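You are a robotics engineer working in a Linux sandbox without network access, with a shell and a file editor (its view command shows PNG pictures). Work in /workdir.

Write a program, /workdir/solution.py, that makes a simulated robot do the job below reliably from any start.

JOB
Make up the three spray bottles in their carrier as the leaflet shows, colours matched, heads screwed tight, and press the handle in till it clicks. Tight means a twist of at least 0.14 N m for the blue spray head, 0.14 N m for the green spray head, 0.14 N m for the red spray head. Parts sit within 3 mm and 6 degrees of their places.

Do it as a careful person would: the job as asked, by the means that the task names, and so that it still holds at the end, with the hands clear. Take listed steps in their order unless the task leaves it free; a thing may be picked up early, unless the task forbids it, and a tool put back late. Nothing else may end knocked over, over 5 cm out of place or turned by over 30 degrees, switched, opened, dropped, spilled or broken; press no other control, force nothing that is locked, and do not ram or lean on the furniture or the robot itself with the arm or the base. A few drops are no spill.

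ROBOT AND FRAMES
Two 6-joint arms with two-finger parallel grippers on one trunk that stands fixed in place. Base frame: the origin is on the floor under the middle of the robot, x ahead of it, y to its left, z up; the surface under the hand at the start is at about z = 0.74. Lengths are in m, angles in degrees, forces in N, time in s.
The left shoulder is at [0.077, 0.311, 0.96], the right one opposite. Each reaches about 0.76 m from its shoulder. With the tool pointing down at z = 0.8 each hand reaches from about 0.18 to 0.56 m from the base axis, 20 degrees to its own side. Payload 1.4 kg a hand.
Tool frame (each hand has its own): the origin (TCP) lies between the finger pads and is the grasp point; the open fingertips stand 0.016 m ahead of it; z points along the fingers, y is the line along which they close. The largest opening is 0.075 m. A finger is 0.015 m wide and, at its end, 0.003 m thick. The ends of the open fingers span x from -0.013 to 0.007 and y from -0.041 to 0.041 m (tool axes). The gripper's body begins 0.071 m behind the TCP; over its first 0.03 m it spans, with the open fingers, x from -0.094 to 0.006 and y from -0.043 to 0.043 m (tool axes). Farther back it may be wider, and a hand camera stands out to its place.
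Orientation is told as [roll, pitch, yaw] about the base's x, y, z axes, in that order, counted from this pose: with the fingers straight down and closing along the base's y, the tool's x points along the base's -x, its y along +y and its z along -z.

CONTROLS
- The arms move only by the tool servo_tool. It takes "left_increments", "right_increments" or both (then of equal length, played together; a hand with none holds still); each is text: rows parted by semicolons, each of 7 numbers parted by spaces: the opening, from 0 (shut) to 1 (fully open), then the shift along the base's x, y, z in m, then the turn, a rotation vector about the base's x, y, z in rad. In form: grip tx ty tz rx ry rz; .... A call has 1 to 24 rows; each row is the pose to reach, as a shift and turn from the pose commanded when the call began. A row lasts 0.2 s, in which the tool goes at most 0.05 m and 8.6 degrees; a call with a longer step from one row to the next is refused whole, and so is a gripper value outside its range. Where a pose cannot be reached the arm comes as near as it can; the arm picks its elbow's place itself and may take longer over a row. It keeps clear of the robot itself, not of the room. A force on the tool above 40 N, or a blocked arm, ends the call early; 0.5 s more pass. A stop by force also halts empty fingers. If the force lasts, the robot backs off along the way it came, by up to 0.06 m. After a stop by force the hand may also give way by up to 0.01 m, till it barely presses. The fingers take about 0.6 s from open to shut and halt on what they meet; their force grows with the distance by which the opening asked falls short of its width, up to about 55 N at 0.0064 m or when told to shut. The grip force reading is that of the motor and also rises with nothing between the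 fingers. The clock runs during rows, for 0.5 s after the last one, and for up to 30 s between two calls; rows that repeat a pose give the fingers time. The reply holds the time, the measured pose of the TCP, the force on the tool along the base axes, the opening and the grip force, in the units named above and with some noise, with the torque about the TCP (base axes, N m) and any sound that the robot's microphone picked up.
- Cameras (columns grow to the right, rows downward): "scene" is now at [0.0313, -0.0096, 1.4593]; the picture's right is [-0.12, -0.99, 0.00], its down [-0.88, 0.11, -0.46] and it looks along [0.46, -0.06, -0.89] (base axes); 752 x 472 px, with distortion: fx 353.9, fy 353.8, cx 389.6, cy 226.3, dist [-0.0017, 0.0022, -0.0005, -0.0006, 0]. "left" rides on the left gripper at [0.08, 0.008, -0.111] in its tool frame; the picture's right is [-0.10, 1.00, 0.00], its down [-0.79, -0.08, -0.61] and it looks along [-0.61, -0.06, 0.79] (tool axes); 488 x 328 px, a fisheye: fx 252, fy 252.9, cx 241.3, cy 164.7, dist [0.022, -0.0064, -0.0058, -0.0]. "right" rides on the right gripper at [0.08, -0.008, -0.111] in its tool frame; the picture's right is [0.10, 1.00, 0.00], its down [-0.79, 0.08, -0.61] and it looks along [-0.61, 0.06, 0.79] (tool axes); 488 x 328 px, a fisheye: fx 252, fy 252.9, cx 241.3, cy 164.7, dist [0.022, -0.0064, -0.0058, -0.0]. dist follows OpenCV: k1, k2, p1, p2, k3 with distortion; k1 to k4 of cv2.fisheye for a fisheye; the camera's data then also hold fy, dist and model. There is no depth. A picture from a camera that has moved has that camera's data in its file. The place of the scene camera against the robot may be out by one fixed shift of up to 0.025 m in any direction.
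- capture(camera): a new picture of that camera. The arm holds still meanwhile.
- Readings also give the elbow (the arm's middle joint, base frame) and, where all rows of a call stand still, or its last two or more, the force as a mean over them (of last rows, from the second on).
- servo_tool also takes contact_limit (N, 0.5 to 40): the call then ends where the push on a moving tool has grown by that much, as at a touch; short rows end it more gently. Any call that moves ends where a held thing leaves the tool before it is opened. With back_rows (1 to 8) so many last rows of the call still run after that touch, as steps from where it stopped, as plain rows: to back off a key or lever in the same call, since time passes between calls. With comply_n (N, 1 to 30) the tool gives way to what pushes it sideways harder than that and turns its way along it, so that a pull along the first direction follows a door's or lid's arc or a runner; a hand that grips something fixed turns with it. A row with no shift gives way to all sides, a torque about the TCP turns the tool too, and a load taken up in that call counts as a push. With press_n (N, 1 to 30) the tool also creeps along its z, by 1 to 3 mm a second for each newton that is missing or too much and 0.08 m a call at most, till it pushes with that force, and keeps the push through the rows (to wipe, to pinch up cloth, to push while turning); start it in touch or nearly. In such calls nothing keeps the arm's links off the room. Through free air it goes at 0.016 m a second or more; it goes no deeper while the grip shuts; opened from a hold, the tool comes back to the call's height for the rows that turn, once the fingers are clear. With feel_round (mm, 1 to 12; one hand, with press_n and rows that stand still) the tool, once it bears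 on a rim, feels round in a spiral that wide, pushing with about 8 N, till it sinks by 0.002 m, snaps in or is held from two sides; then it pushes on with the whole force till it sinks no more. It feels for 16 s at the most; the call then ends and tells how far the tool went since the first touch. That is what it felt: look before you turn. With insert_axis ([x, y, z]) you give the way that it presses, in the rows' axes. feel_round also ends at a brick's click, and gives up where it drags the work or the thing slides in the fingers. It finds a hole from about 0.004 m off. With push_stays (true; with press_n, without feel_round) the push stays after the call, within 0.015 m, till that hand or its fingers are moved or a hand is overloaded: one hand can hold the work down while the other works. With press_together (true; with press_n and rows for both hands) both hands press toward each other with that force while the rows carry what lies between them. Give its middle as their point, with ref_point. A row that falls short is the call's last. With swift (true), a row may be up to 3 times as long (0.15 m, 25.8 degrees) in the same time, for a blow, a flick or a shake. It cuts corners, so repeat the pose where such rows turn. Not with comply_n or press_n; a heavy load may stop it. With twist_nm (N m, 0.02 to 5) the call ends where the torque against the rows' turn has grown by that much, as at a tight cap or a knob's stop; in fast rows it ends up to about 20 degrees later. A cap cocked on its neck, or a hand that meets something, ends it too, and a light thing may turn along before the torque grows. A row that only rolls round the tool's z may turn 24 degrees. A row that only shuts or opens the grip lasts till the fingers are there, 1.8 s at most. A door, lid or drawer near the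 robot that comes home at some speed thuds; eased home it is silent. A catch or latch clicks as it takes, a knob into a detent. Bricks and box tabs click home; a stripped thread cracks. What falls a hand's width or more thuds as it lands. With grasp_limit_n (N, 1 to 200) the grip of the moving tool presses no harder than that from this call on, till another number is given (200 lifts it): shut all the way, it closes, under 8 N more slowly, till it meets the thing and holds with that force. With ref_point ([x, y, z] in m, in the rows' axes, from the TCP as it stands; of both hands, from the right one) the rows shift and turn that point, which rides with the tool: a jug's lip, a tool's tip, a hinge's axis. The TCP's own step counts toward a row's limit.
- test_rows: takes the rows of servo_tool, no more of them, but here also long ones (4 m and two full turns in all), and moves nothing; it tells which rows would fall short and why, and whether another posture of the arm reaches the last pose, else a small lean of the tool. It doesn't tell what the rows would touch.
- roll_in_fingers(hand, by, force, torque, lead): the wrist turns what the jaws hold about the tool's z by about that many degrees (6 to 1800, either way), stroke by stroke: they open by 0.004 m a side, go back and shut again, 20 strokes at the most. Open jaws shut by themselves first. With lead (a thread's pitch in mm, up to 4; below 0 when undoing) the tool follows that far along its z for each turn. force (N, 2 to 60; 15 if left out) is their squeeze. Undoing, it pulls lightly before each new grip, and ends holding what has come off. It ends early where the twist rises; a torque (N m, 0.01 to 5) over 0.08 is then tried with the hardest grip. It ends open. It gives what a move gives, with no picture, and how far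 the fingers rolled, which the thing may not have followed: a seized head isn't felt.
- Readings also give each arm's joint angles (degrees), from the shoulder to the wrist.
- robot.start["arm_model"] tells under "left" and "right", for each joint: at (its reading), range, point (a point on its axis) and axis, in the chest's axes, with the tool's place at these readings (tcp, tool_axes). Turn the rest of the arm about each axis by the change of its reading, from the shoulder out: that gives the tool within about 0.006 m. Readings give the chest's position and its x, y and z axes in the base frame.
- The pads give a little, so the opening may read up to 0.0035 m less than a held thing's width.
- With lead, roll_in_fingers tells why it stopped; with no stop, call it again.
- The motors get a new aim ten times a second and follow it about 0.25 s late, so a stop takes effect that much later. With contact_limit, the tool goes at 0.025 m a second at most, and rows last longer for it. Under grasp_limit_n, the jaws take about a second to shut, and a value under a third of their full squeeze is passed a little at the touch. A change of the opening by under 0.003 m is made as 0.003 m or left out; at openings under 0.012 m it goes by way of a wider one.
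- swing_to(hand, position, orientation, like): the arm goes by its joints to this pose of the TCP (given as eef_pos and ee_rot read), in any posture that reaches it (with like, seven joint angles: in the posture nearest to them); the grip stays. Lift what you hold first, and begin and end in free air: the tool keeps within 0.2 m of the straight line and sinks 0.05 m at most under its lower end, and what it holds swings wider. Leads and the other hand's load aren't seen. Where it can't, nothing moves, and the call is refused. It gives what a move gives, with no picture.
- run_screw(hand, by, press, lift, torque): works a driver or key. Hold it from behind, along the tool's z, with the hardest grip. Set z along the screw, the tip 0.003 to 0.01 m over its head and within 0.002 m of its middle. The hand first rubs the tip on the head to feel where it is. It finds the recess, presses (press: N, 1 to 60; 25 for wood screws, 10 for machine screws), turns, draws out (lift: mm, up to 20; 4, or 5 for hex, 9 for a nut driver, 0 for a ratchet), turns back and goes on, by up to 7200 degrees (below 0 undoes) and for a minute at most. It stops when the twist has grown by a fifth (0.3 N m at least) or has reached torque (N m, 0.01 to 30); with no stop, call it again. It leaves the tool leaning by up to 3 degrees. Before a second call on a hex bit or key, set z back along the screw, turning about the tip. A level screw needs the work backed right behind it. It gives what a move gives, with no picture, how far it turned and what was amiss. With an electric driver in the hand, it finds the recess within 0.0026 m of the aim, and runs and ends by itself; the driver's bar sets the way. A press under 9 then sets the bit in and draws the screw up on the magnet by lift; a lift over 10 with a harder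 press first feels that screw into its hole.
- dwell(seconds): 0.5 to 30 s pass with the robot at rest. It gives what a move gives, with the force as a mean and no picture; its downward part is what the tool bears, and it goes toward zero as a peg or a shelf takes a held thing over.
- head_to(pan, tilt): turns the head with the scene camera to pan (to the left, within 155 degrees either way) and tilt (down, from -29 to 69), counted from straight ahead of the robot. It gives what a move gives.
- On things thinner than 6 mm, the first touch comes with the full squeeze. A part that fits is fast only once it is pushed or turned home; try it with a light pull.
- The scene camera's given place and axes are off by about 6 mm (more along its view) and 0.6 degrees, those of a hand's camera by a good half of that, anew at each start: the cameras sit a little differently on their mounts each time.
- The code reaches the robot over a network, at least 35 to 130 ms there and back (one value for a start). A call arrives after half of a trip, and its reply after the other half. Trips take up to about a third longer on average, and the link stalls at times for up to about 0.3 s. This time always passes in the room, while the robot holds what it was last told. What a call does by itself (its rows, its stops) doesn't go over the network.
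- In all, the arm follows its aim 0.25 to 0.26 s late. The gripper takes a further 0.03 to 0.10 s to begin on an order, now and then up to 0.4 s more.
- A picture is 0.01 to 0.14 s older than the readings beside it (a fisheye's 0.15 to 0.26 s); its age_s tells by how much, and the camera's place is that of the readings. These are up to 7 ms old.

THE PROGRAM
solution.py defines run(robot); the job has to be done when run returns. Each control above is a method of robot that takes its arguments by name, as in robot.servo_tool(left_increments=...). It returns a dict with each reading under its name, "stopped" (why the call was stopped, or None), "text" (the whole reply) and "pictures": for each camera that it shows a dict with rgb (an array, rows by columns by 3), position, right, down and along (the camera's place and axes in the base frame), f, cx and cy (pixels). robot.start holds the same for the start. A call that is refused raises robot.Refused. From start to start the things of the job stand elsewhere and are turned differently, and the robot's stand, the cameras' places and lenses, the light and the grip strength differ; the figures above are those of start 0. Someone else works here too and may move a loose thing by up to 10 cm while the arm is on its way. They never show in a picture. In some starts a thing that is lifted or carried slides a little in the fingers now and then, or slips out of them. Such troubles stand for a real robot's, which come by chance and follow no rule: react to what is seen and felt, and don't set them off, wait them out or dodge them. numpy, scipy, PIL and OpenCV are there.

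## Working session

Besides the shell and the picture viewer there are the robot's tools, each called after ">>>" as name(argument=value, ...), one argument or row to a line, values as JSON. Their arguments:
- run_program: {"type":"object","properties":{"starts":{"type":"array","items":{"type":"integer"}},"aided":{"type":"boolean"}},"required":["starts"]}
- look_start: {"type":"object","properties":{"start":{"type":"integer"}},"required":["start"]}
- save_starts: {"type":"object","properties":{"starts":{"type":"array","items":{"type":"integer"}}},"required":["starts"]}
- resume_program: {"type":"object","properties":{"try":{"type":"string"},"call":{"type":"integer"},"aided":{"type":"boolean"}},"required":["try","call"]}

Start 0 reads:
t: 0.0
left_eef_pos: [0.2614, 0.4603, 0.9904]
left_ee_rot: [0.4, 0.3, 0.2]
left_force: [-0.2, 0.4, 0.4]
left_ft_torque: [0.02, 0.0, -0.01]
left_opening: 0.075
left_grip_force: 0.1
left_joint angles: [-32.9, 4.7, 0.0, 97.4, 78.0, 90.5, -32.7]
left_elbow: [0.0949, 0.3232, 1.2231]
right_eef_pos: [0.3072, -0.1309, 0.9912]
right_ee_rot: [0.4, -0.1, 0.2]
right_force: [-0.4, 0.6, 0.3]
right_ft_torque: [-0.02, 0.02, -0.02]
right_opening: 0.075
right_grip_force: 0.1
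right_joint angles: [30.0, 14.0, 0.0, 86.3, 79.4, 89.7, 29.8]
right_elbow: [0.1331, -0.258, 1.2161]
chest position: [0.0, -0.0, 0.9601]
chest axes: [[1.0, 0.0004, 0.0], [-0.0004, 1.0, 0.0], [0.0, 0.0, 1.0]]
head pan, tilt: [-7.0, 62.6]
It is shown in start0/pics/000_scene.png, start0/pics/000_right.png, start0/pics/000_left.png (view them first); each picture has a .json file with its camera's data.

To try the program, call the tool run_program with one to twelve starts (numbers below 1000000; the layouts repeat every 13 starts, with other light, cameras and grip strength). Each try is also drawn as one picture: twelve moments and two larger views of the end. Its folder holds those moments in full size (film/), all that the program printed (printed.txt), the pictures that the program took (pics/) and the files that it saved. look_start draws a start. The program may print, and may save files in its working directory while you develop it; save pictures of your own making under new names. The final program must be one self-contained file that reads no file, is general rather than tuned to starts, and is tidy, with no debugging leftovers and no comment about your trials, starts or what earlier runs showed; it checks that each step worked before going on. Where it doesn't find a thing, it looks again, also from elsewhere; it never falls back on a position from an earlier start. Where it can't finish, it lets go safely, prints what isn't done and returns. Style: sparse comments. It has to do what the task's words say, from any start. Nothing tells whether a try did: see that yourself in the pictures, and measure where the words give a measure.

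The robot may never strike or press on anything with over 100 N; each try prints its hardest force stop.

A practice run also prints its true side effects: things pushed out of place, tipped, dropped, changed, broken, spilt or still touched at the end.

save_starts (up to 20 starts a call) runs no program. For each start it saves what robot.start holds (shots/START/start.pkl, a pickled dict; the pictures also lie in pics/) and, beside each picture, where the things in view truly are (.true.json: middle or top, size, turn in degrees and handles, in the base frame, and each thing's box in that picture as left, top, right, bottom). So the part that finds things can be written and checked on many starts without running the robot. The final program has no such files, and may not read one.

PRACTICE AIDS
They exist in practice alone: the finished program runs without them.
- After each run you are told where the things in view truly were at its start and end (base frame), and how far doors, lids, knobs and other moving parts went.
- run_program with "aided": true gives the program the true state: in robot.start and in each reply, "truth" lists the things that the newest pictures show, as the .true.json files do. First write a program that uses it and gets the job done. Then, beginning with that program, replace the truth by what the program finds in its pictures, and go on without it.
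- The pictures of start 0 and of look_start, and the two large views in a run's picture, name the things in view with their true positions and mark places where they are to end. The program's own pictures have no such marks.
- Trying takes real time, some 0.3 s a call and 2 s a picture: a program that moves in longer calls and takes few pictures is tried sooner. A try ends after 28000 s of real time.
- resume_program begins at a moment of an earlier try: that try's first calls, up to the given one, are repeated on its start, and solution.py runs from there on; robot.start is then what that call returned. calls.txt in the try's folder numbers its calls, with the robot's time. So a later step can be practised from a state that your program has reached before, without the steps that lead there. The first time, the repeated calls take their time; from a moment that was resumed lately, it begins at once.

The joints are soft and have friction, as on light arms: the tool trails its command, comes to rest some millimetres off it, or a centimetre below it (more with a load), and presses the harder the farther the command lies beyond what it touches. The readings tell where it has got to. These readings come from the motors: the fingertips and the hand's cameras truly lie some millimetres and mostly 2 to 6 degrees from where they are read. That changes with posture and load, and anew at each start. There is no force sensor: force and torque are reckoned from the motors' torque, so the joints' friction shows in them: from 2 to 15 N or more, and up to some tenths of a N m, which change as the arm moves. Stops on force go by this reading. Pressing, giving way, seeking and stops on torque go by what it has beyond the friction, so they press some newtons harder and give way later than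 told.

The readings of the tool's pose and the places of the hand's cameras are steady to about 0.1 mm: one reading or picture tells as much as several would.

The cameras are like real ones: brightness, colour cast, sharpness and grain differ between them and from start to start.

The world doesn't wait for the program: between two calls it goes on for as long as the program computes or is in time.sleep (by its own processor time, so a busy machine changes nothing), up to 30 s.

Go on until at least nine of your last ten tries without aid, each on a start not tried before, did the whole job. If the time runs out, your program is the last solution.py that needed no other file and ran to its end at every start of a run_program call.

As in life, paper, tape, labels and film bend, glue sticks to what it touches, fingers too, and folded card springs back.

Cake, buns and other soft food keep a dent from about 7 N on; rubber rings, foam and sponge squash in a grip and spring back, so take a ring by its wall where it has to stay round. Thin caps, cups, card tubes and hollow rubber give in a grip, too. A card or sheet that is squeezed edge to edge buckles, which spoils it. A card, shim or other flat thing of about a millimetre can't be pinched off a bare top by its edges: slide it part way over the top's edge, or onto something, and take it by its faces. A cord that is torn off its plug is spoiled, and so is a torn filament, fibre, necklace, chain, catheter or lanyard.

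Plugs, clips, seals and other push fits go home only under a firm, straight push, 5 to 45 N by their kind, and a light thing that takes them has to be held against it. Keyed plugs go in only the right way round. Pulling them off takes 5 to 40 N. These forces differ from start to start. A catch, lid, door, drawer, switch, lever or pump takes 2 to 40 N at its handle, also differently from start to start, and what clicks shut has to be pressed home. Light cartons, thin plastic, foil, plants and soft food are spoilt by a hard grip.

```bash
cd /workdir; ls -laR . | head -50; for f in start0/pics/*.json; do echo $f; cat $f; echo; done; nproc; free -g; python3 -c "import sys, cv2, numpy, scipy; print(sys.version, cv2.__version__, numpy.__version__, scipy.__version__)"
```

```text
.:
total 16
drwxr-xr-x  4 agent agent 4096 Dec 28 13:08 .
drwxr-xr-x 22 root  root  4096 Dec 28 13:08 ..
drwxr-xr-x  2 agent agent 4096 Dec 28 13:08 pics
drwxr-xr-x  3 agent agent 4096 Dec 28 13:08 start0

./pics:
total 8
drwxr-xr-x 2 agent agent 4096 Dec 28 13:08 .
drwxr-xr-x 4 agent agent 4096 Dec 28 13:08 ..

./start0:
total 12
drwxr-xr-x 3 agent agent 4096 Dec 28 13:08 .
drwxr-xr-x 4 agent agent 4096 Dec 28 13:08 ..
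drwxr-xr-x 2 agent agent 4096 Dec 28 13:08 pics

./start0/pics:
total 1032
drwxr-xr-x 2 agent agent   4096 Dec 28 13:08 .
drwxr-xr-x 3 agent agent   4096 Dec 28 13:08 ..
-rw-r--r-- 1 agent agent    273 Jan  1  1970 000_left.json
-rw-r--r-- 1 agent agent 234188 Jan  1  1970 000_left.png
-rw-r--r-- 1 agent agent    268 Jan  1  1970 000_right.json
-rw-r--r-- 1 agent agent 263085 Jan  1  1970 000_right.png
-rw-r--r-- 1 agent agent    280 Jan  1  1970 000_scene.json
-rw-r--r-- 1 agent agent 529683 Jan  1  1970 000_scene.png
start0/pics/000_left.json
{"position": [0.1817, 0.4677, 1.1012], "right": [0.0945, 0.9955, 0.0064], "down": [0.7909, -0.0789, 0.6069], "along": [0.6046, -0.0523, -0.7948], "f": 252.0, "cx": 241.3, "cy": 164.7, "fy": 252.9, "dist": [0.022, -0.0064, -0.0058, -0.0], "model": "fisheye", "age_s": 0.225}
start0/pics/000_right.json
{"position": [0.228, -0.1399, 1.1024], "right": [-0.1009, 0.9949, 0.0076], "down": [0.786, 0.075, 0.6138], "along": [0.61, 0.0678, -0.7895], "f": 252.0, "cx": 241.3, "cy": 164.7, "fy": 252.9, "dist": [0.022, -0.0064, -0.0058, -0.0], "model": "fisheye", "age_s": 0.215}
start0/pics/000_scene.json
{"position": [0.0313, -0.0096, 1.4593], "right": [-0.1223, -0.9925, 0.0], "down": [-0.8809, 0.1085, -0.4606], "along": [0.4572, -0.0563, -0.8876], "f": 353.9, "cx": 389.6, "cy": 226.3, "fy": 353.8, "dist": [-0.0017, 0.0022, -0.0005, -0.0006, 0], "model": "radial", "age_s": 0.104}
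2
               total        used        free      shared  buff/cache   available
Mem:               3           0           3           0           0           3
Swap:              0           0           0
3.13.15 (main, Aug  5 2026, 12:25:43) [GCC 15.3.0] 4.12.0 2.3.5 1.16.1
```

View /workdir/start0/pics/000_scene.png

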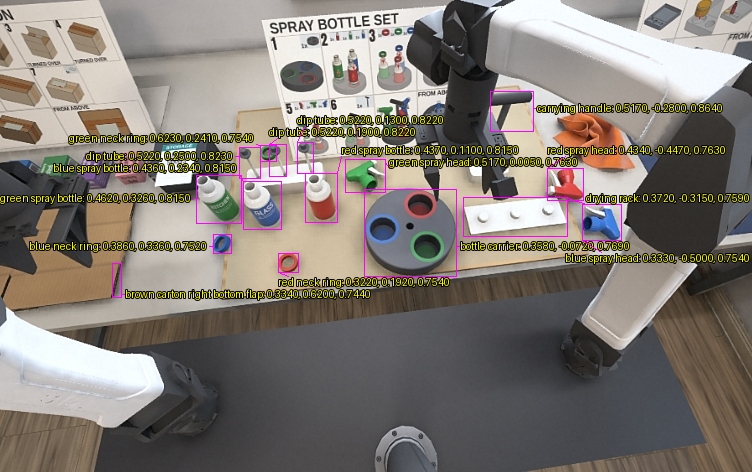

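View /workdir/start0/pics/000_right.png

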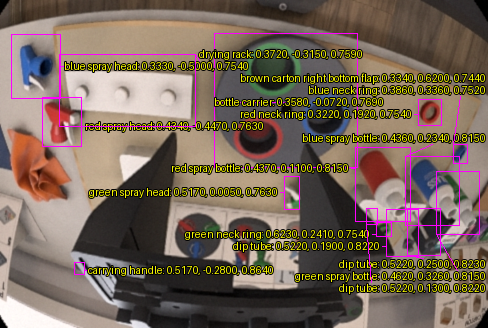

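View /workdir/start0/pics/000_left.png

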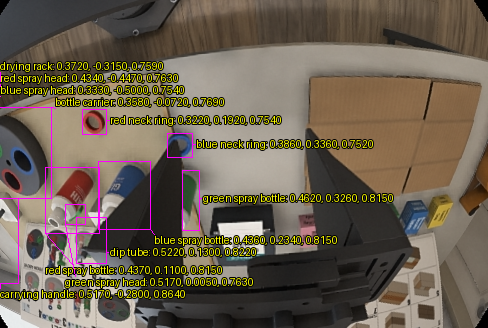

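>>> save_starts(
  starts=[0,1,2,3,4,5,6,7,8,9,10,11,12],
)

```text
shots/0: start.pkl, pics/000_scene.true.json, pics/000_right.true.json, pics/000_left.true.json
shots/1: start.pkl, pics/000_scene.true.json, pics/000_right.true.json, pics/000_left.true.json
shots/2: start.pkl, pics/000_scene.true.json, pics/000_right.true.json, pics/000_left.true.json
shots/3: start.pkl, pics/000_scene.true.json, pics/000_right.true.json, pics/000_left.true.json
shots/4: start.pkl, pics/000_scene.true.json, pics/000_right.true.json, pics/000_left.true.json
shots/5: start.pkl, pics/000_scene.true.json, pics/000_right.true.json, pics/000_left.true.json
shots/6: start.pkl, pics/000_scene.true.json, pics/000_right.true.json, pics/000_left.true.json
shots/7: start.pkl, pics/000_scene.true.json, pics/000_right.true.json, pics/000_left.true.json
shots/8: start.pkl, pics/000_scene.true.json, pics/000_right.true.json, pics/000_left.true.json
shots/9: start.pkl, pics/000_scene.true.json, pics/000_right.true.json, pics/000_left.true.json
shots/10: start.pkl, pics/000_scene.true.json, pics/000_right.true.json, pics/000_left.true.json
shots/11: start.pkl, pics/000_scene.true.json, pics/000_right.true.json, pics/000_left.true.json
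shots/12: start.pkl, pics/000_scene.true.json, pics/000_right.true.json, pics/000_left.true.json
```

```bash
cd /workdir; ls -la shots/0 shots/0/pics; cat shots/0/pics/000_scene.true.json; python3 -c "
import pickle
d=pickle.load(open('shots/0/start.pkl','rb'))
for k,v in d.items():
    if k=='pictures':
        for c,p in v.items(): print(c,{a:(b if a!='rgb' else b.shape) for a,b in p.items()})
    else: print(k,repr(v))
"
```

```text
shots/0:
total 1996
drwxr-xr-x  3 agent agent    4096 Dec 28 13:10 .
drwxr-xr-x 15 agent agent    4096 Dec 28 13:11 ..
drwxr-xr-x  2 agent agent    4096 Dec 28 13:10 pics
-rw-r--r--  1 agent agent 2030186 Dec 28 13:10 start.pkl

shots/0/pics:
total 992
drwxr-xr-x 2 agent agent   4096 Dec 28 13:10 .
drwxr-xr-x 3 agent agent   4096 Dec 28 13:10 ..
-rw-r--r-- 1 agent agent    273 Jan  1  1970 000_left.json
-rw-r--r-- 1 agent agent 217849 Jan  1  1970 000_left.png
-rw-r--r-- 1 agent agent   2775 Jan  1  1970 000_left.true.json
-rw-r--r-- 1 agent agent    268 Jan  1  1970 000_right.json
-rw-r--r-- 1 agent agent 239420 Jan  1  1970 000_right.png
-rw-r--r-- 1 agent agent   2888 Jan  1  1970 000_right.true.json
-rw-r--r-- 1 agent agent    280 Jan  1  1970 000_scene.json
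-rw-r--r-- 1 agent agent 518391 Jan  1  1970 000_scene.png
-rw-r--r-- 1 agent agent   2900 Jan  1  1970 000_scene.true.json
{"time_s": 0.0, "things": [{"name": "bottle carrier", "centre": [0.358, -0.072, 0.769], "size": [0.194, 0.194, 0.04], "yaw": -1.0, "tilt": 0, "foot_top_z": [0.749, 0.789], "box": [364, 189, 456, 276]}, {"name": "blue spray bottle", "centre": [0.436, 0.234, 0.815], "size": [0.052, 0.052, 0.133], "yaw": 29.0, "tilt": 0, "foot_top_z": [0.749, 0.882], "box": [243, 181, 281, 229]}, {"name": "blue neck ring", "centre": [0.386, 0.336, 0.752], "size": [0.04, 0.04, 0.011], "yaw": -22.0, "tilt": 22, "foot_top_z": [0.738, 0.767], "box": [213, 234, 231, 253]}, {"name": "dip tube", "centre": [0.522, 0.25, 0.823], "size": [0.024, 0.024, 0.137], "yaw": -90.0, "tilt": 0, "foot_top_z": [0.754, 0.891], "box": [239, 147, 260, 178]}, {"name": "green spray bottle", "centre": [0.462, 0.326, 0.815], "size": [0.052, 0.052, 0.133], "yaw": 34.0, "tilt": 0, "foot_top_z": [0.749, 0.882], "box": [196, 175, 241, 223]}, {"name": "green neck ring", "centre": [0.623, 0.241, 0.754], "size": [0.04, 0.04, 0.011], "yaw": 153.0, "tilt": 0, "foot_top_z": [0.749, 0.76], "box": [260, 145, 276, 161]}, {"name": "dip tube", "centre": [0.522, 0.19, 0.822], "size": [0.024, 0.024, 0.137], "yaw": -90.0, "tilt": 0, "foot_top_z": [0.754, 0.891], "box": [269, 144, 286, 176]}, {"name": "red spray bottle", "centre": [0.437, 0.11, 0.815], "size": [0.052, 0.052, 0.133], "yaw": -91.0, "tilt": 0, "foot_top_z": [0.749, 0.882], "box": [305, 173, 337, 222]}, {"name": "red neck ring", "centre": [0.322, 0.192, 0.754], "size": [0.04, 0.04, 0.011], "yaw": -90.0, "tilt": 0, "foot_top_z": [0.749, 0.76], "box": [278, 253, 298, 272]}, {"name": "dip tube", "centre": [0.522, 0.13, 0.822], "size": [0.024, 0.024, 0.137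], "yaw": -90.0, "tilt": 0, "foot_top_z": [0.754, 0.891], "box": [297, 142, 313, 173]}, {"name": "blue spray head", "centre": [0.333, -0.5, 0.754], "size": [0.084, 0.034, 0.068], "yaw": 170.0, "tilt": 98, "foot_top_z": [0.731, 0.778], "box": [582, 204, 621, 240]}, {"name": "green spray head", "centre": [0.517, 0.005, 0.763], "size": [0.084, 0.034, 0.068], "yaw": 120.0, "tilt": 98, "foot_top_z": [0.74, 0.787], "box": [345, 159, 385, 192]}, {"name": "red spray head", "centre": [0.434, -0.447, 0.763], "size": [0.084, 0.034, 0.068], "yaw": -98.0, "tilt": 94, "foot_top_z": [0.735, 0.791], "box": [547, 168, 583, 200]}, {"name": "carrying handle", "centre": [0.517, -0.28, 0.864], "size": [0.084, 0.022, 0.221], "yaw": -90.0, "tilt": 0, "foot_top_z": [0.754, 0.975], "box": [490, 91, 533, 131]}, {"name": "brown carton right bottom flap", "centre": [0.334, 0.62, 0.744], "handles": [[0.304, 0.644, 0.744]], "moves": "turns", "axis": [0.0, 1.0, -0.03], "pivot": [0.372, 0.62, 0.744], "now": -0.0, "shut_open": [90.0, 0.0], "box": [112, 263, 121, 297]}, {"name": "drying rack", "centre": [0.372, -0.315, 0.759], "size": [0.22, 0.07, 0.02], "yaw": -90.0, "tilt": 0, "foot_top_z": [0.749, 0.769], "box": [463, 197, 567, 236]}]}stopped None
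text 't: 0.0\nleft_eef_pos: [0.2614, 0.4603, 0.9904]\nleft_ee_rot: [0.4, 0.3, 0.2]\nleft_force: [-0.2, 0.4, 0.4]\nleft_ft_torque: [0.02, 0.0, -0.01]\nleft_opening: 0.075\nleft_grip_force: 0.1\nleft_joint angles: [-32.9, 4.7, 0.0, 97.4, 78.0, 90.5, -32.7]\nleft_elbow: [0.0949, 0.3232, 1.2231]\nright_eef_pos: [0.3072, -0.1309, 0.9912]\nright_ee_rot: [0.4, -0.1, 0.2]\nright_force: [-0.4, 0.6, 0.3]\nright_ft_torque: [-0.02, 0.02, -0.02]\nright_opening: 0.075\nright_grip_force: 0.1\nright_joint angles: [30.0, 14.0, 0.0, 86.3, 79.4, 89.7, 29.8]\nright_elbow: [0.1331, -0.258, 1.2161]\nchest position: [0.0, -0.0, 0.9601]\nchest axes: [[1.0, 0.0004, 0.0], [-0.0004, 1.0, 0.0], [0.0, 0.0, 1.0]]\nhead pan, tilt: [-7.0, 62.6]'
t 0.0
left_eef_pos [0.2614, 0.4603, 0.9904]
left_ee_rot [0.4, 0.3, 0.2]
left_force [-0.2, 0.4, 0.4]
left_ft_torque [0.02, 0.0, -0.01]
left_opening 0.075
left_grip_force 0.1
left_joint angles [-32.9, 4.7, 0.0, 97.4, 78.0, 90.5, -32.7]
left_elbow [0.0949, 0.3232, 1.2231]
right_eef_pos [0.3072, -0.1309, 0.9912]
right_ee_rot [0.4, -0.1, 0.2]
right_force [-0.4, 0.6, 0.3]
right_ft_torque [-0.02, 0.02, -0.02]
right_opening 0.075
right_grip_force 0.1
right_joint angles [30.0, 14.0, 0.0, 86.3, 79.4, 89.7, 29.8]
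right_elbow [0.1331, -0.258, 1.2161]
chest position [0.0, -0.0, 0.9601]
chest axes [[1.0, 0.0004, 0.0], [-0.0004, 1.0, 0.0], [0.0, 0.0, 1.0]]
head pan, tilt [-7.0, 62.6]
scene {'position': array([ 0.0313, -0.0096,  1.4593]), 'right': array([-0.1223, -0.9925,  0.    ]), 'down': array([-0.8809,  0.1085, -0.4606]), 'along': array([ 0.4572, -0.0563, -0.8876]), 'f': 353.9, 'cx': 389.6, 'cy': 226.3, 'fy': 353.8, 'dist': array([-0.0017,  0.0022, -0.0005, -0.0006,  0.    ]), 'model': 'radial', 'age_s': 0.104, 'rgb': (472, 752, 3)}
right {'position': array([ 0.228 , -0.1399,  1.1024]), 'right': array([-0.1009,  0.9949,  0.0076]), 'down': array([0.786 , 0.075 , 0.6138]), 'along': array([ 0.61  ,  0.0678, -0.7895]), 'f': 252.0, 'cx': 241.3, 'cy': 164.7, 'fy': 252.9, 'dist': array([ 0.022 , -0.0064, -0.0058, -0.    ]), 'model': 'fisheye', 'age_s': 0.215, 'rgb': (328, 488, 3)}
left {'position': array([0.1817, 0.4677, 1.1012]), 'right': array([0.0945, 0.9955, 0.0064]), 'down': array([ 0.7909, -0.0789,  0.6069]), 'along': array([ 0.6046, -0.0523, -0.7948]), 'f': 252.0, 'cx': 241.3, 'cy': 164.7, 'fy': 252.9, 'dist': array([ 0.022 , -0.0064, -0.0058, -0.    ]), 'model': 'fisheye', 'age_s': 0.225, 'rgb': (328, 488, 3)}
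arm_model {'left': {'at': [-32.88, 4.66, 0.0, 97.42, 77.98, 90.49, -32.68], 'range': [[-148.0, 173.0], [-88.0, 118.0], [0.0, 0.0], [2.0, 175.0], [-88.0, 88.0], [2.0, 178.0], [-118.0, 118.0]], 'point': [[0.06, 0.3, -0.0409], [0.0768, 0.3108, 0.0], [0.0768, 0.3108, 0.0], [0.0948, 0.3225, 0.2631], [0.3066, 0.4594, 0.2705], [0.3397, 0.4808, 0.1965], [0.3063, 0.4596, 0.1612]], 'axis': [[0.0, 0.0, -1.0], [-0.5428, 0.8398, 0.0], [0.0, 0.0, 0.0], [-0.5428, 0.8398, 0.0], [-0.5428, 0.8398, 0.0], [0.8398, 0.5428, -0.001], [0.0055, -0.0066, 1.0]], 'slides': [False, False, False, False, False, False, False], 'tcp': [0.2616, 0.4603, 0.0305], 'tool_axes': [[-1.0, -0.0034, 0.0055], [-0.0034, 1.0, 0.0066], [-0.0055, 0.0066, -1.0]]}, 'right': {'at': [30.01, 14.0, 0.0, 86.3, 79.41, 89.69, 29.78], 'range': [[-148.0, 173.0], [-88.0, 118.0], [0.0, 0.0], [2.0, 175.0], [-88.0, 88.0], [2.0, 178.0], [-118.0, 118.0]], 'point': [[0.06, -0.3, -0.0409], [0.0773, -0.29, 0.0], [0.0773, -0.29, 0.0], [0.1326, -0.258, 0.2562], [0.3507, -0.1321, 0.2714], [0.3852, -0.1122, 0.1976], [0.351, -0.1317, 0.1621]], 'axis': [[0.0, 0.0, 1.0], [-0.5001, 0.866, 0.0], [0.0, 0.0, 0.0], [-0.5001, 0.866, 0.0], [-0.5001, 0.866, 0.0], [-0.8659, -0.5001, -0.005], [0.0016, 0.0072, -1.0]], 'slides': [False, False, False, False, False, False, False], 'tcp': [0.3073, -0.1309, 0.031], 'tool_axes': [[-1.0, -0.004, -0.0017], [-0.004, 1.0, 0.0072], [0.0016, 0.0072, -1.0]]}}
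```

```bash
cd /workdir; mkdir -p v; python3 -c "
from PIL import Image
for g,ss in enumerate([[0,1,2,3],[4,5,6,7],[8,9,10,11]]):
    W=Image.new('RGB',(1504,944))
    for i,s in enumerate(ss):
        W.paste(Image.open(f'shots/{s}/pics/000_scene.png'),((i%2)*752,(i//2)*472))
    W.save(f'v/m{g}.png')
"
python3 -c "
import json
for s in range(13):
    seen={}
    for c in ['scene','left','right']:
        for t in json.load(open(f'shots/{s}/pics/000_{c}.true.json'))['things']:
            seen[(t['name'],tuple(t['centre']))]=t
    print('---',s)
    for k,t in sorted(seen.items()):
        if 'size' in t: print('  ',t['name'],t['centre'],t['size'],t['yaw'],t['tilt'],t['foot_top_z'])
"
```

```text
--- 0
   blue neck ring [0.386, 0.336, 0.752] [0.04, 0.04, 0.011] -22.0 22 [0.738, 0.767]
   blue spray bottle [0.436, 0.234, 0.815] [0.052, 0.052, 0.133] 29.0 0 [0.749, 0.882]
   blue spray head [0.333, -0.5, 0.754] [0.084, 0.034, 0.068] 170.0 98 [0.731, 0.778]
   bottle carrier [0.358, -0.072, 0.769] [0.194, 0.194, 0.04] -1.0 0 [0.749, 0.789]
   carrying handle [0.517, -0.28, 0.864] [0.084, 0.022, 0.221] -90.0 0 [0.754, 0.975]
   dip tube [0.522, 0.13, 0.822] [0.024, 0.024, 0.137] -90.0 0 [0.754, 0.891]
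   dip tube [0.522, 0.19, 0.822] [0.024, 0.024, 0.137] -90.0 0 [0.754, 0.891]
   dip tube [0.522, 0.25, 0.823] [0.024, 0.024, 0.137] -90.0 0 [0.754, 0.891]
   drying rack [0.372, -0.315, 0.759] [0.22, 0.07, 0.02] -90.0 0 [0.749, 0.769]
   green neck ring [0.623, 0.241, 0.754] [0.04, 0.04, 0.011] 153.0 0 [0.749, 0.76]
   green spray bottle [0.462, 0.326, 0.815] [0.052, 0.052, 0.133] 34.0 0 [0.749, 0.882]
   green spray head [0.517, 0.005, 0.763] [0.084, 0.034, 0.068] 120.0 98 [0.74, 0.787]
   red neck ring [0.322, 0.192, 0.754] [0.04, 0.04, 0.011] -90.0 0 [0.749, 0.76]
   red spray bottle [0.437, 0.11, 0.815] [0.052, 0.052, 0.133] -91.0 0 [0.749, 0.882]
   red spray head [0.434, -0.447, 0.763] [0.084, 0.034, 0.068] -98.0 94 [0.735, 0.791]
--- 1
   blue neck ring [0.349, 0.367, 0.753] [0.04, 0.04, 0.011] 149.0 23 [0.737, 0.769]
   blue spray bottle [0.402, 0.226, 0.815] [0.052, 0.052, 0.133] -111.0 0 [0.749, 0.882]
   blue spray head [0.411, -0.404, 0.766] [0.084, 0.034, 0.068] -91.0 96 [0.738, 0.795]
   bottle carrier [0.413, -0.015, 0.769] [0.194, 0.194, 0.04] 11.0 0 [0.749, 0.789]
   carrying handle [0.573, -0.249, 0.864] [0.084, 0.022, 0.221] -90.0 0 [0.754, 0.975]
   dip tube [0.58, 0.161, 0.822] [0.024, 0.024, 0.137] -90.0 0 [0.754, 0.891]
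   dip tube [0.581, 0.221, 0.822] [0.024, 0.024, 0.137] -90.0 0 [0.754, 0.891]
   dip tube [0.581, 0.281, 0.822] [0.024, 0.024, 0.137] -90.0 0 [0.754, 0.891]
   drying rack [0.428, -0.283, 0.759] [0.22, 0.07, 0.02] -90.0 0 [0.749, 0.769]
   green neck ring [0.329, 0.179, 0.754] [0.04, 0.04, 0.011] -89.0 0 [0.749, 0.76]
   green spray bottle [0.507, 0.35, 0.815] [0.052, 0.052, 0.133] -136.0 0 [0.749, 0.882]
   green spray head [0.469, -0.178, 0.766] [0.084, 0.034, 0.068] 49.0 97 [0.741, 0.791]
   red neck ring [0.383, 0.3, 0.754] [0.04, 0.04, 0.011] -92.0 0 [0.749, 0.76]
   red spray bottle [0.466, 0.142, 0.815] [0.052, 0.052, 0.133] 0.0 0 [0.749, 0.882]
   red spray head [0.506, -0.368, 0.763] [0.084, 0.034, 0.068] -111.0 98 [0.74, 0.787]
--- 2
   blue neck ring [0.333, 0.314, 0.754] [0.04, 0.04, 0.011] -27.0 0 [0.749, 0.76]
   blue spray bottle [0.336, 0.415, 0.815] [0.052, 0.052, 0.133] 97.0 0 [0.749, 0.882]
   blue spray head [0.416, -0.274, 0.768] [0.084, 0.034, 0.068] 86.0 109 [0.739, 0.796]
   bottle carrier [0.394, 0.008, 0.769] [0.194, 0.194, 0.04] -88.0 0 [0.749, 0.789]
   carrying handle [0.526, -0.191, 0.864] [0.084, 0.022, 0.221] -90.0 0 [0.754, 0.975]
   dip tube [0.527, 0.339, 0.823] [0.024, 0.024, 0.137] -90.0 0 [0.754, 0.891]
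   dip tube [0.528, 0.219, 0.822] [0.024, 0.024, 0.137] -90.0 0 [0.754, 0.891]
   dip tube [0.528, 0.279, 0.822] [0.024, 0.024, 0.137] -90.0 0 [0.754, 0.891]
   drying rack [0.381, -0.227, 0.759] [0.22, 0.07, 0.02] -90.0 0 [0.749, 0.769]
   green neck ring [0.346, 0.241, 0.754] [0.04, 0.04, 0.011] 35.0 0 [0.749, 0.76]
   green spray bottle [0.613, 0.348, 0.815] [0.052, 0.052, 0.133] 100.0 0 [0.749, 0.882]
   green spray head [0.37, -0.152, 0.791] [0.084, 0.034, 0.068] 0.0 0 [0.757, 0.824]
   red neck ring [0.466, 0.429, 0.752] [0.04, 0.04, 0.011] -109.0 19 [0.738, 0.765]
   red spray bottle [0.439, 0.161, 0.815] [0.052, 0.052, 0.133] -44.0 0 [0.749, 0.882]
   red spray head [0.353, -0.373, 0.761] [0.084, 0.034, 0.068] -45.0 105 [0.732, 0.79]
--- 3
   blue neck ring [0.322, 0.314, 0.754] [0.04, 0.04, 0.011] -90.0 0 [0.749, 0.76]
   blue spray bottle [0.407, 0.243, 0.815] [0.052, 0.052, 0.133] 0.0 0 [0.749, 0.882]
   blue spray head [0.4, -0.417, 0.759] [0.084, 0.034, 0.068] -118.0 91 [0.732, 0.786]
   bottle carrier [0.439, 0.004, 0.769] [0.194, 0.194, 0.04] 98.0 0 [0.749, 0.789]
   carrying handle [0.517, -0.23, 0.864] [0.084, 0.022, 0.221] -90.0 0 [0.754, 0.975]
   dip tube [0.522, 0.18, 0.822] [0.024, 0.024, 0.137] -90.0 0 [0.754, 0.891]
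   dip tube [0.522, 0.24, 0.822] [0.024, 0.024, 0.137] -90.0 0 [0.754, 0.891]
   dip tube [0.522, 0.3, 0.822] [0.024, 0.024, 0.137] -90.0 0 [0.754, 0.891]
   drying rack [0.372, -0.265, 0.759] [0.22, 0.07, 0.02] -90.0 0 [0.749, 0.769]
   green neck ring [0.595, 0.276, 0.754] [0.04, 0.04, 0.011] -166.0 0 [0.749, 0.76]
   green spray bottle [0.381, 0.467, 0.765] [0.052, 0.052, 0.133] -3.0 91 [0.728, 0.803]
   green spray head [0.401, -0.217, 0.768] [0.084, 0.034, 0.068] -47.0 88 [0.746, 0.79]
   red neck ring [0.322, 0.242, 0.754] [0.04, 0.04, 0.011] -90.0 0 [0.749, 0.76]
   red spray bottle [0.431, 0.47, 0.765] [0.052, 0.052, 0.133] 177.0 91 [0.728, 0.803]
   red spray head [0.529, -0.346, 0.763] [0.084, 0.034, 0.068] 95.0 98 [0.74, 0.787]
--- 4
   blue neck ring [0.22, 0.16, 0.754] [0.04, 0.04, 0.011] 14.0 0 [0.749, 0.76]
   blue spray bottle [0.377, 0.151, 0.815] [0.052, 0.052, 0.133] 44.0 0 [0.749, 0.882]
   blue spray head [0.702, -0.064, 0.763] [0.084, 0.034, 0.068] -136.0 98 [0.74, 0.787]
   bottle carrier [0.558, -0.026, 0.769] [0.194, 0.194, 0.04] -46.0 0 [0.749, 0.789]
   carrying handle [0.787, -0.11, 0.864] [0.084, 0.022, 0.221] -46.0 0 [0.754, 0.975]
   dip tube [0.42, 0.272, 0.822] [0.024, 0.024, 0.137] -46.0 0 [0.754, 0.891]
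   dip tube [0.462, 0.229, 0.822] [0.024, 0.024, 0.137] -46.0 0 [0.754, 0.891]
   dip tube [0.504, 0.186, 0.822] [0.024, 0.024, 0.137] -46.0 0 [0.754, 0.891]
   green neck ring [0.405, 0.017, 0.754] [0.04, 0.04, 0.011] -44.0 0 [0.749, 0.76]
   green spray bottle [0.314, 0.277, 0.815] [0.052, 0.052, 0.133] -28.0 0 [0.749, 0.882]
   green spray head [0.597, -0.194, 0.763] [0.084, 0.034, 0.068] -129.0 99 [0.74, 0.787]
   label feeder [0.331, 0.437, 0.777] [0.12, 0.118, 0.075] -45.0 0 [0.74, 0.815]
   red neck ring [0.31, 0.034, 0.754] [0.04, 0.04, 0.011] -80.0 0 [0.749, 0.76]
   red spray bottle [0.469, 0.105, 0.815] [0.052, 0.052, 0.133] -161.0 0 [0.749, 0.882]
   red spray head [0.665, -0.301, 0.763] [0.084, 0.034, 0.068] -83.0 98 [0.74, 0.787]
   storage label [0.313, 0.419, 0.815] [0.076, 0.114, 0.0] -45.0 0 [0.814, 0.816]
--- 5
   blue neck ring [0.288, 0.262, 0.754] [0.04, 0.04, 0.011] -115.0 0 [0.749, 0.76]
   blue spray bottle [0.621, 0.206, 0.815] [0.052, 0.052, 0.133] 19.0 0 [0.749, 0.882]
   blue spray head [0.482, -0.451, 0.763] [0.084, 0.034, 0.068] 28.0 98 [0.74, 0.787]
   bottle carrier [0.423, -0.111, 0.769] [0.194, 0.194, 0.04] -90.0 0 [0.749, 0.789]
   carrying handle [0.526, -0.331, 0.864] [0.084, 0.022, 0.221] -90.0 0 [0.754, 0.975]
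   dip tube [0.534, 0.078, 0.822] [0.024, 0.024, 0.137] -90.0 0 [0.754, 0.891]
   dip tube [0.534, 0.138, 0.822] [0.024, 0.024, 0.137] -90.0 0 [0.754, 0.891]
   dip tube [0.534, 0.198, 0.822] [0.024, 0.024, 0.137] -90.0 0 [0.754, 0.891]
   green neck ring [0.301, 0.044, 0.754] [0.04, 0.04, 0.011] -169.0 0 [0.749, 0.76]
   green spray bottle [0.313, 0.115, 0.815] [0.052, 0.052, 0.133] -155.0 0 [0.749, 0.882]
   green spray head [0.429, -0.278, 0.768] [0.084, 0.034, 0.068] 64.0 109 [0.739, 0.796]
   red neck ring [0.281, -0.047, 0.754] [0.04, 0.04, 0.011] -164.0 0 [0.749, 0.76]
   red spray bottle [0.439, 0.098, 0.815] [0.052, 0.052, 0.133] -21.0 0 [0.749, 0.882]
   red spray head [0.354, -0.38, 0.771] [0.084, 0.034, 0.068] -132.0 104 [0.741, 0.802]
--- 6
   blue neck ring [0.341, 0.208, 0.754] [0.04, 0.04, 0.011] 91.0 0 [0.749, 0.76]
   blue spray bottle [0.443, 0.102, 0.815] [0.052, 0.052, 0.133] -30.0 0 [0.749, 0.882]
   blue spray head [0.411, -0.493, 0.768] [0.084, 0.034, 0.068] -17.0 109 [0.739, 0.796]
   bottle carrier [0.404, -0.124, 0.769] [0.194, 0.194, 0.04] 154.0 0 [0.749, 0.789]
   carrying handle [0.554, -0.352, 0.864] [0.084, 0.022, 0.221] -92.0 0 [0.754, 0.975]
   dip tube [0.571, 0.057, 0.822] [0.024, 0.024, 0.137] -92.0 0 [0.754, 0.891]
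   dip tube [0.572, 0.117, 0.822] [0.024, 0.024, 0.137] -92.0 0 [0.754, 0.891]
   dip tube [0.574, 0.177, 0.822] [0.024, 0.024, 0.137] -92.0 0 [0.754, 0.891]
   green neck ring [0.371, 0.053, 0.754] [0.04, 0.04, 0.011] -92.0 0 [0.749, 0.76]
   green spray bottle [0.448, 0.338, 0.766] [0.052, 0.052, 0.133] -3.0 90 [0.737, 0.795]
   green spray head [0.48, -0.482, 0.763] [0.084, 0.034, 0.068] -102.0 98 [0.74, 0.787]
   red neck ring [0.347, 0.118, 0.754] [0.04, 0.04, 0.011] -103.0 0 [0.749, 0.76]
   red spray bottle [0.585, -0.099, 0.815] [0.052, 0.052, 0.133] 11.0 0 [0.749, 0.882]
   red spray head [0.392, -0.347, 0.773] [0.084, 0.034, 0.068] 150.0 102 [0.748, 0.797]
--- 7
   beige work board [0.526, -0.224, 0.744] [0.78, 0.52, 0.009] -90.0 0 [0.74, 0.749]
   blue neck ring [0.495, 0.152, 0.754] [0.04, 0.04, 0.011] 142.0 0 [0.749, 0.76]
   blue spray bottle [0.377, -0.021, 0.815] [0.052, 0.052, 0.133] 164.0 0 [0.749, 0.882]
   blue spray head [0.307, -0.391, 0.763] [0.084, 0.034, 0.068] -145.0 98 [0.74, 0.787]
   bottle carrier [0.468, -0.198, 0.769] [0.194, 0.194, 0.04] 94.0 0 [0.749, 0.789]
   carrying handle [0.522, -0.444, 0.864] [0.084, 0.022, 0.221] -90.0 0 [0.754, 0.975]
   dip tube [0.525, -0.035, 0.822] [0.024, 0.024, 0.137] -90.0 0 [0.754, 0.891]
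   dip tube [0.525, 0.025, 0.822] [0.024, 0.024, 0.137] -90.0 0 [0.754, 0.891]
   dip tube [0.525, 0.086, 0.822] [0.024, 0.024, 0.137] -90.0 0 [0.754, 0.891]
   drying rack [0.378, -0.48, 0.759] [0.22, 0.07, 0.02] -90.0 0 [0.749, 0.769]
   green neck ring [0.307, -0.234, 0.754] [0.04, 0.04, 0.011] -114.0 0 [0.749, 0.76]
   green spray bottle [0.361, 0.259, 0.766] [0.052, 0.052, 0.133] -177.0 90 [0.73, 0.802]
   green spray head [0.389, -0.385, 0.774] [0.084, 0.034, 0.068] 83.0 100 [0.748, 0.799]
   red neck ring [0.273, 0.031, 0.754] [0.04, 0.04, 0.011] -50.0 0 [0.749, 0.76]
   red spray bottle [0.284, 0.154, 0.815] [0.052, 0.052, 0.133] -75.0 0 [0.749, 0.882]
   red spray head [0.392, -0.516, 0.772] [0.084, 0.034, 0.068] 90.0 102 [0.747, 0.798]
--- 8
   blue neck ring [0.384, 0.185, 0.754] [0.04, 0.04, 0.011] -60.0 0 [0.749, 0.76]
   blue spray bottle [0.474, 0.085, 0.815] [0.052, 0.052, 0.133] -75.0 0 [0.749, 0.882]
   blue spray head [0.356, -0.566, 0.758] [0.084, 0.034, 0.068] -34.0 108 [0.73, 0.786]
   bottle carrier [0.462, -0.16, 0.769] [0.194, 0.194, 0.04] -90.0 0 [0.749, 0.789]
   carrying handle [0.567, -0.38, 0.864] [0.084, 0.022, 0.221] -90.0 0 [0.754, 0.975]
   dip tube [0.572, 0.03, 0.822] [0.024, 0.024, 0.137] -90.0 0 [0.754, 0.891]
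   dip tube [0.572, 0.09, 0.822] [0.024, 0.024, 0.137] -90.0 0 [0.754, 0.891]
   dip tube [0.572, 0.15, 0.822] [0.024, 0.024, 0.137] -90.0 0 [0.754, 0.891]
   green neck ring [0.328, -0.075, 0.754] [0.04, 0.04, 0.011] -178.0 0 [0.749, 0.76]
   green spray bottle [0.492, 0.169, 0.815] [0.052, 0.052, 0.133] -124.0 0 [0.749, 0.882]
   green spray head [0.377, -0.346, 0.767] [0.084, 0.034, 0.068] 106.0 86 [0.745, 0.79]
   red neck ring [0.325, 0.088, 0.754] [0.04, 0.04, 0.011] -178.0 0 [0.749, 0.76]
   red spray bottle [0.457, 0.01, 0.815] [0.052, 0.052, 0.133] 0.0 0 [0.749, 0.882]
   red spray head [0.522, -0.492, 0.763] [0.084, 0.034, 0.068] 13.0 98 [0.74, 0.787]
--- 9
   blue neck ring [0.269, 0.133, 0.754] [0.04, 0.04, 0.011] -173.0 0 [0.749, 0.76]
   blue spray bottle [0.38, 0.344, 0.815] [0.052, 0.052, 0.133] -130.0 0 [0.749, 0.882]
   bottle carrier [0.546, -0.034, 0.769] [0.194, 0.194, 0.04] -45.0 0 [0.749, 0.789]
   carrying handle [0.776, -0.115, 0.864] [0.084, 0.022, 0.221] -45.0 0 [0.754, 0.975]
   dip tube [0.405, 0.263, 0.822] [0.024, 0.024, 0.137] -45.0 0 [0.754, 0.891]
   dip tube [0.447, 0.22, 0.822] [0.024, 0.024, 0.137] -45.0 0 [0.754, 0.891]
   dip tube [0.489, 0.178, 0.822] [0.024, 0.024, 0.137] -45.0 0 [0.754, 0.891]
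   green neck ring [0.391, 0.018, 0.754] [0.04, 0.04, 0.011] 12.0 0 [0.749, 0.76]
   green spray bottle [0.293, 0.235, 0.815] [0.052, 0.052, 0.133] -149.0 0 [0.749, 0.882]
   green spray head [0.573, -0.239, 0.763] [0.084, 0.034, 0.068] 117.0 98 [0.74, 0.787]
   label feeder [0.331, 0.437, 0.777] [0.12, 0.118, 0.075] -45.0 0 [0.74, 0.815]
   red neck ring [0.43, 0.079, 0.754] [0.04, 0.04, 0.011] 52.0 0 [0.749, 0.76]
   red spray bottle [0.374, 0.125, 0.815] [0.052, 0.052, 0.133] 87.0 0 [0.749, 0.882]
   red spray head [0.69, -0.25, 0.791] [0.084, 0.034, 0.068] 45.0 0 [0.757, 0.824]
   storage label [0.313, 0.419, 0.815] [0.076, 0.114, 0.0] -45.0 0 [0.814, 0.816]
   tube stand [0.447, 0.221, 0.771] [0.17, 0.05, 0.045] -45.0 0 [0.749, 0.794]
--- 10
   blue neck ring [0.592, 0.115, 0.754] [0.04, 0.04, 0.011] -18.0 0 [0.749, 0.76]
   blue spray bottle [0.595, 0.188, 0.815] [0.052, 0.052, 0.133] -59.0 0 [0.749, 0.882]
   blue spray head [0.412, -0.513, 0.763] [0.084, 0.034, 0.068] -104.0 98 [0.74, 0.787]
   bottle carrier [0.433, -0.149, 0.769] [0.194, 0.194, 0.04] -13.0 0 [0.749, 0.789]
   carrying handle [0.489, -0.386, 0.864] [0.084, 0.022, 0.221] -92.0 0 [0.754, 0.975]
   dip tube [0.508, 0.023, 0.822] [0.024, 0.024, 0.137] -92.0 0 [0.754, 0.891]
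   dip tube [0.511, 0.083, 0.822] [0.024, 0.024, 0.137] -92.0 0 [0.754, 0.891]
   dip tube [0.513, 0.143, 0.822] [0.024, 0.024, 0.137] -92.0 0 [0.754, 0.891]
   green neck ring [0.255, -0.023, 0.754] [0.04, 0.04, 0.011] 68.0 0 [0.749, 0.76]
   green spray bottle [0.431, 0.165, 0.815] [0.052, 0.052, 0.133] -8.0 0 [0.749, 0.882]
   green spray head [0.5, -0.475, 0.763] [0.084, 0.034, 0.068] -172.0 98 [0.74, 0.787]
   red neck ring [0.364, 0.018, 0.754] [0.04, 0.04, 0.011] 2.0 0 [0.749, 0.76]
   red spray bottle [0.439, 0.02, 0.815] [0.052, 0.052, 0.133] -173.0 0 [0.749, 0.882]
   red spray head [0.394, -0.393, 0.767] [0.084, 0.034, 0.068] -89.0 86 [0.745, 0.79]
--- 11
   beige work board [0.572, -0.06, 0.744] [0.78, 0.52, 0.009] -90.0 0 [0.74, 0.749]
   blue neck ring [0.332, 0.277, 0.754] [0.04, 0.04, 0.011] 6.0 0 [0.749, 0.76]
   blue spray bottle [0.392, 0.201, 0.815] [0.052, 0.052, 0.133] -172.0 0 [0.749, 0.882]
   blue spray head [0.51, -0.437, 0.763] [0.084, 0.034, 0.068] 140.0 98 [0.74, 0.787]
   bottle carrier [0.462, -0.06, 0.769] [0.194, 0.194, 0.04] -90.0 0 [0.749, 0.789]
   carrying handle [0.567, -0.28, 0.864] [0.084, 0.022, 0.221] -90.0 0 [0.754, 0.975]
   dip tube [0.572, 0.13, 0.822] [0.024, 0.024, 0.137] -90.0 0 [0.754, 0.891]
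   dip tube [0.572, 0.19, 0.822] [0.024, 0.024, 0.137] -90.0 0 [0.754, 0.891]
   dip tube [0.572, 0.25, 0.822] [0.024, 0.024, 0.137] -90.0 0 [0.754, 0.891]
   drying rack [0.422, -0.315, 0.759] [0.22, 0.07, 0.02] -90.0 0 [0.749, 0.769]
   green neck ring [0.372, 0.072, 0.754] [0.04, 0.04, 0.011] -89.0 0 [0.749, 0.76]
   green spray bottle [0.477, 0.248, 0.815] [0.052, 0.052, 0.133] -119.0 0 [0.749, 0.882]
   green spray head [0.454, -0.199, 0.765] [0.084, 0.034, 0.068] 71.0 97 [0.741, 0.788]
   red spray bottle [0.457, 0.11, 0.815] [0.052, 0.052, 0.133] 0.0 0 [0.749, 0.882]
   red spray head [0.341, -0.337, 0.764] [0.084, 0.034, 0.068] 24.0 93 [0.74, 0.788]
   tube stand [0.572, 0.19, 0.771] [0.17, 0.05, 0.045] -90.0 0 [0.749, 0.794]
--- 12
   blue neck ring [0.421, 0.244, 0.754] [0.04, 0.04, 0.011] -99.0 0 [0.749, 0.76]
   blue spray bottle [0.507, 0.143, 0.815] [0.052, 0.052, 0.133] 0.0 0 [0.749, 0.882]
   blue spray head [0.395, -0.438, 0.763] [0.084, 0.034, 0.068] -124.0 98 [0.74, 0.787]
   bottle carrier [0.512, -0.11, 0.769] [0.194, 0.194, 0.04] -90.0 0 [0.749, 0.789]
   carrying handle [0.617, -0.33, 0.864] [0.084, 0.022, 0.221] -90.0 0 [0.754, 0.975]
   dip tube [0.622, 0.08, 0.822] [0.024, 0.024, 0.137] -90.0 0 [0.754, 0.891]
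   dip tube [0.622, 0.14, 0.822] [0.024, 0.024, 0.137] -90.0 0 [0.754, 0.891]
   dip tube [0.622, 0.2, 0.822] [0.024, 0.024, 0.137] -90.0 0 [0.754, 0.891]
   green neck ring [0.369, -0.11, 0.754] [0.04, 0.04, 0.011] 179.0 0 [0.749, 0.76]
   green spray bottle [0.492, 0.246, 0.815] [0.052, 0.052, 0.133] -161.0 0 [0.749, 0.882]
   green spray head [0.384, -0.325, 0.763] [0.084, 0.034, 0.068] 93.0 98 [0.74, 0.787]
   red neck ring [0.582, 0.295, 0.751] [0.04, 0.04, 0.011] 39.0 16 [0.738, 0.763]
   red spray bottle [0.471, 0.047, 0.815] [0.052, 0.052, 0.133] 87.0 0 [0.749, 0.882]
   red spray head [0.501, -0.284, 0.771] [0.084, 0.034, 0.068] 58.0 105 [0.741, 0.8]
```

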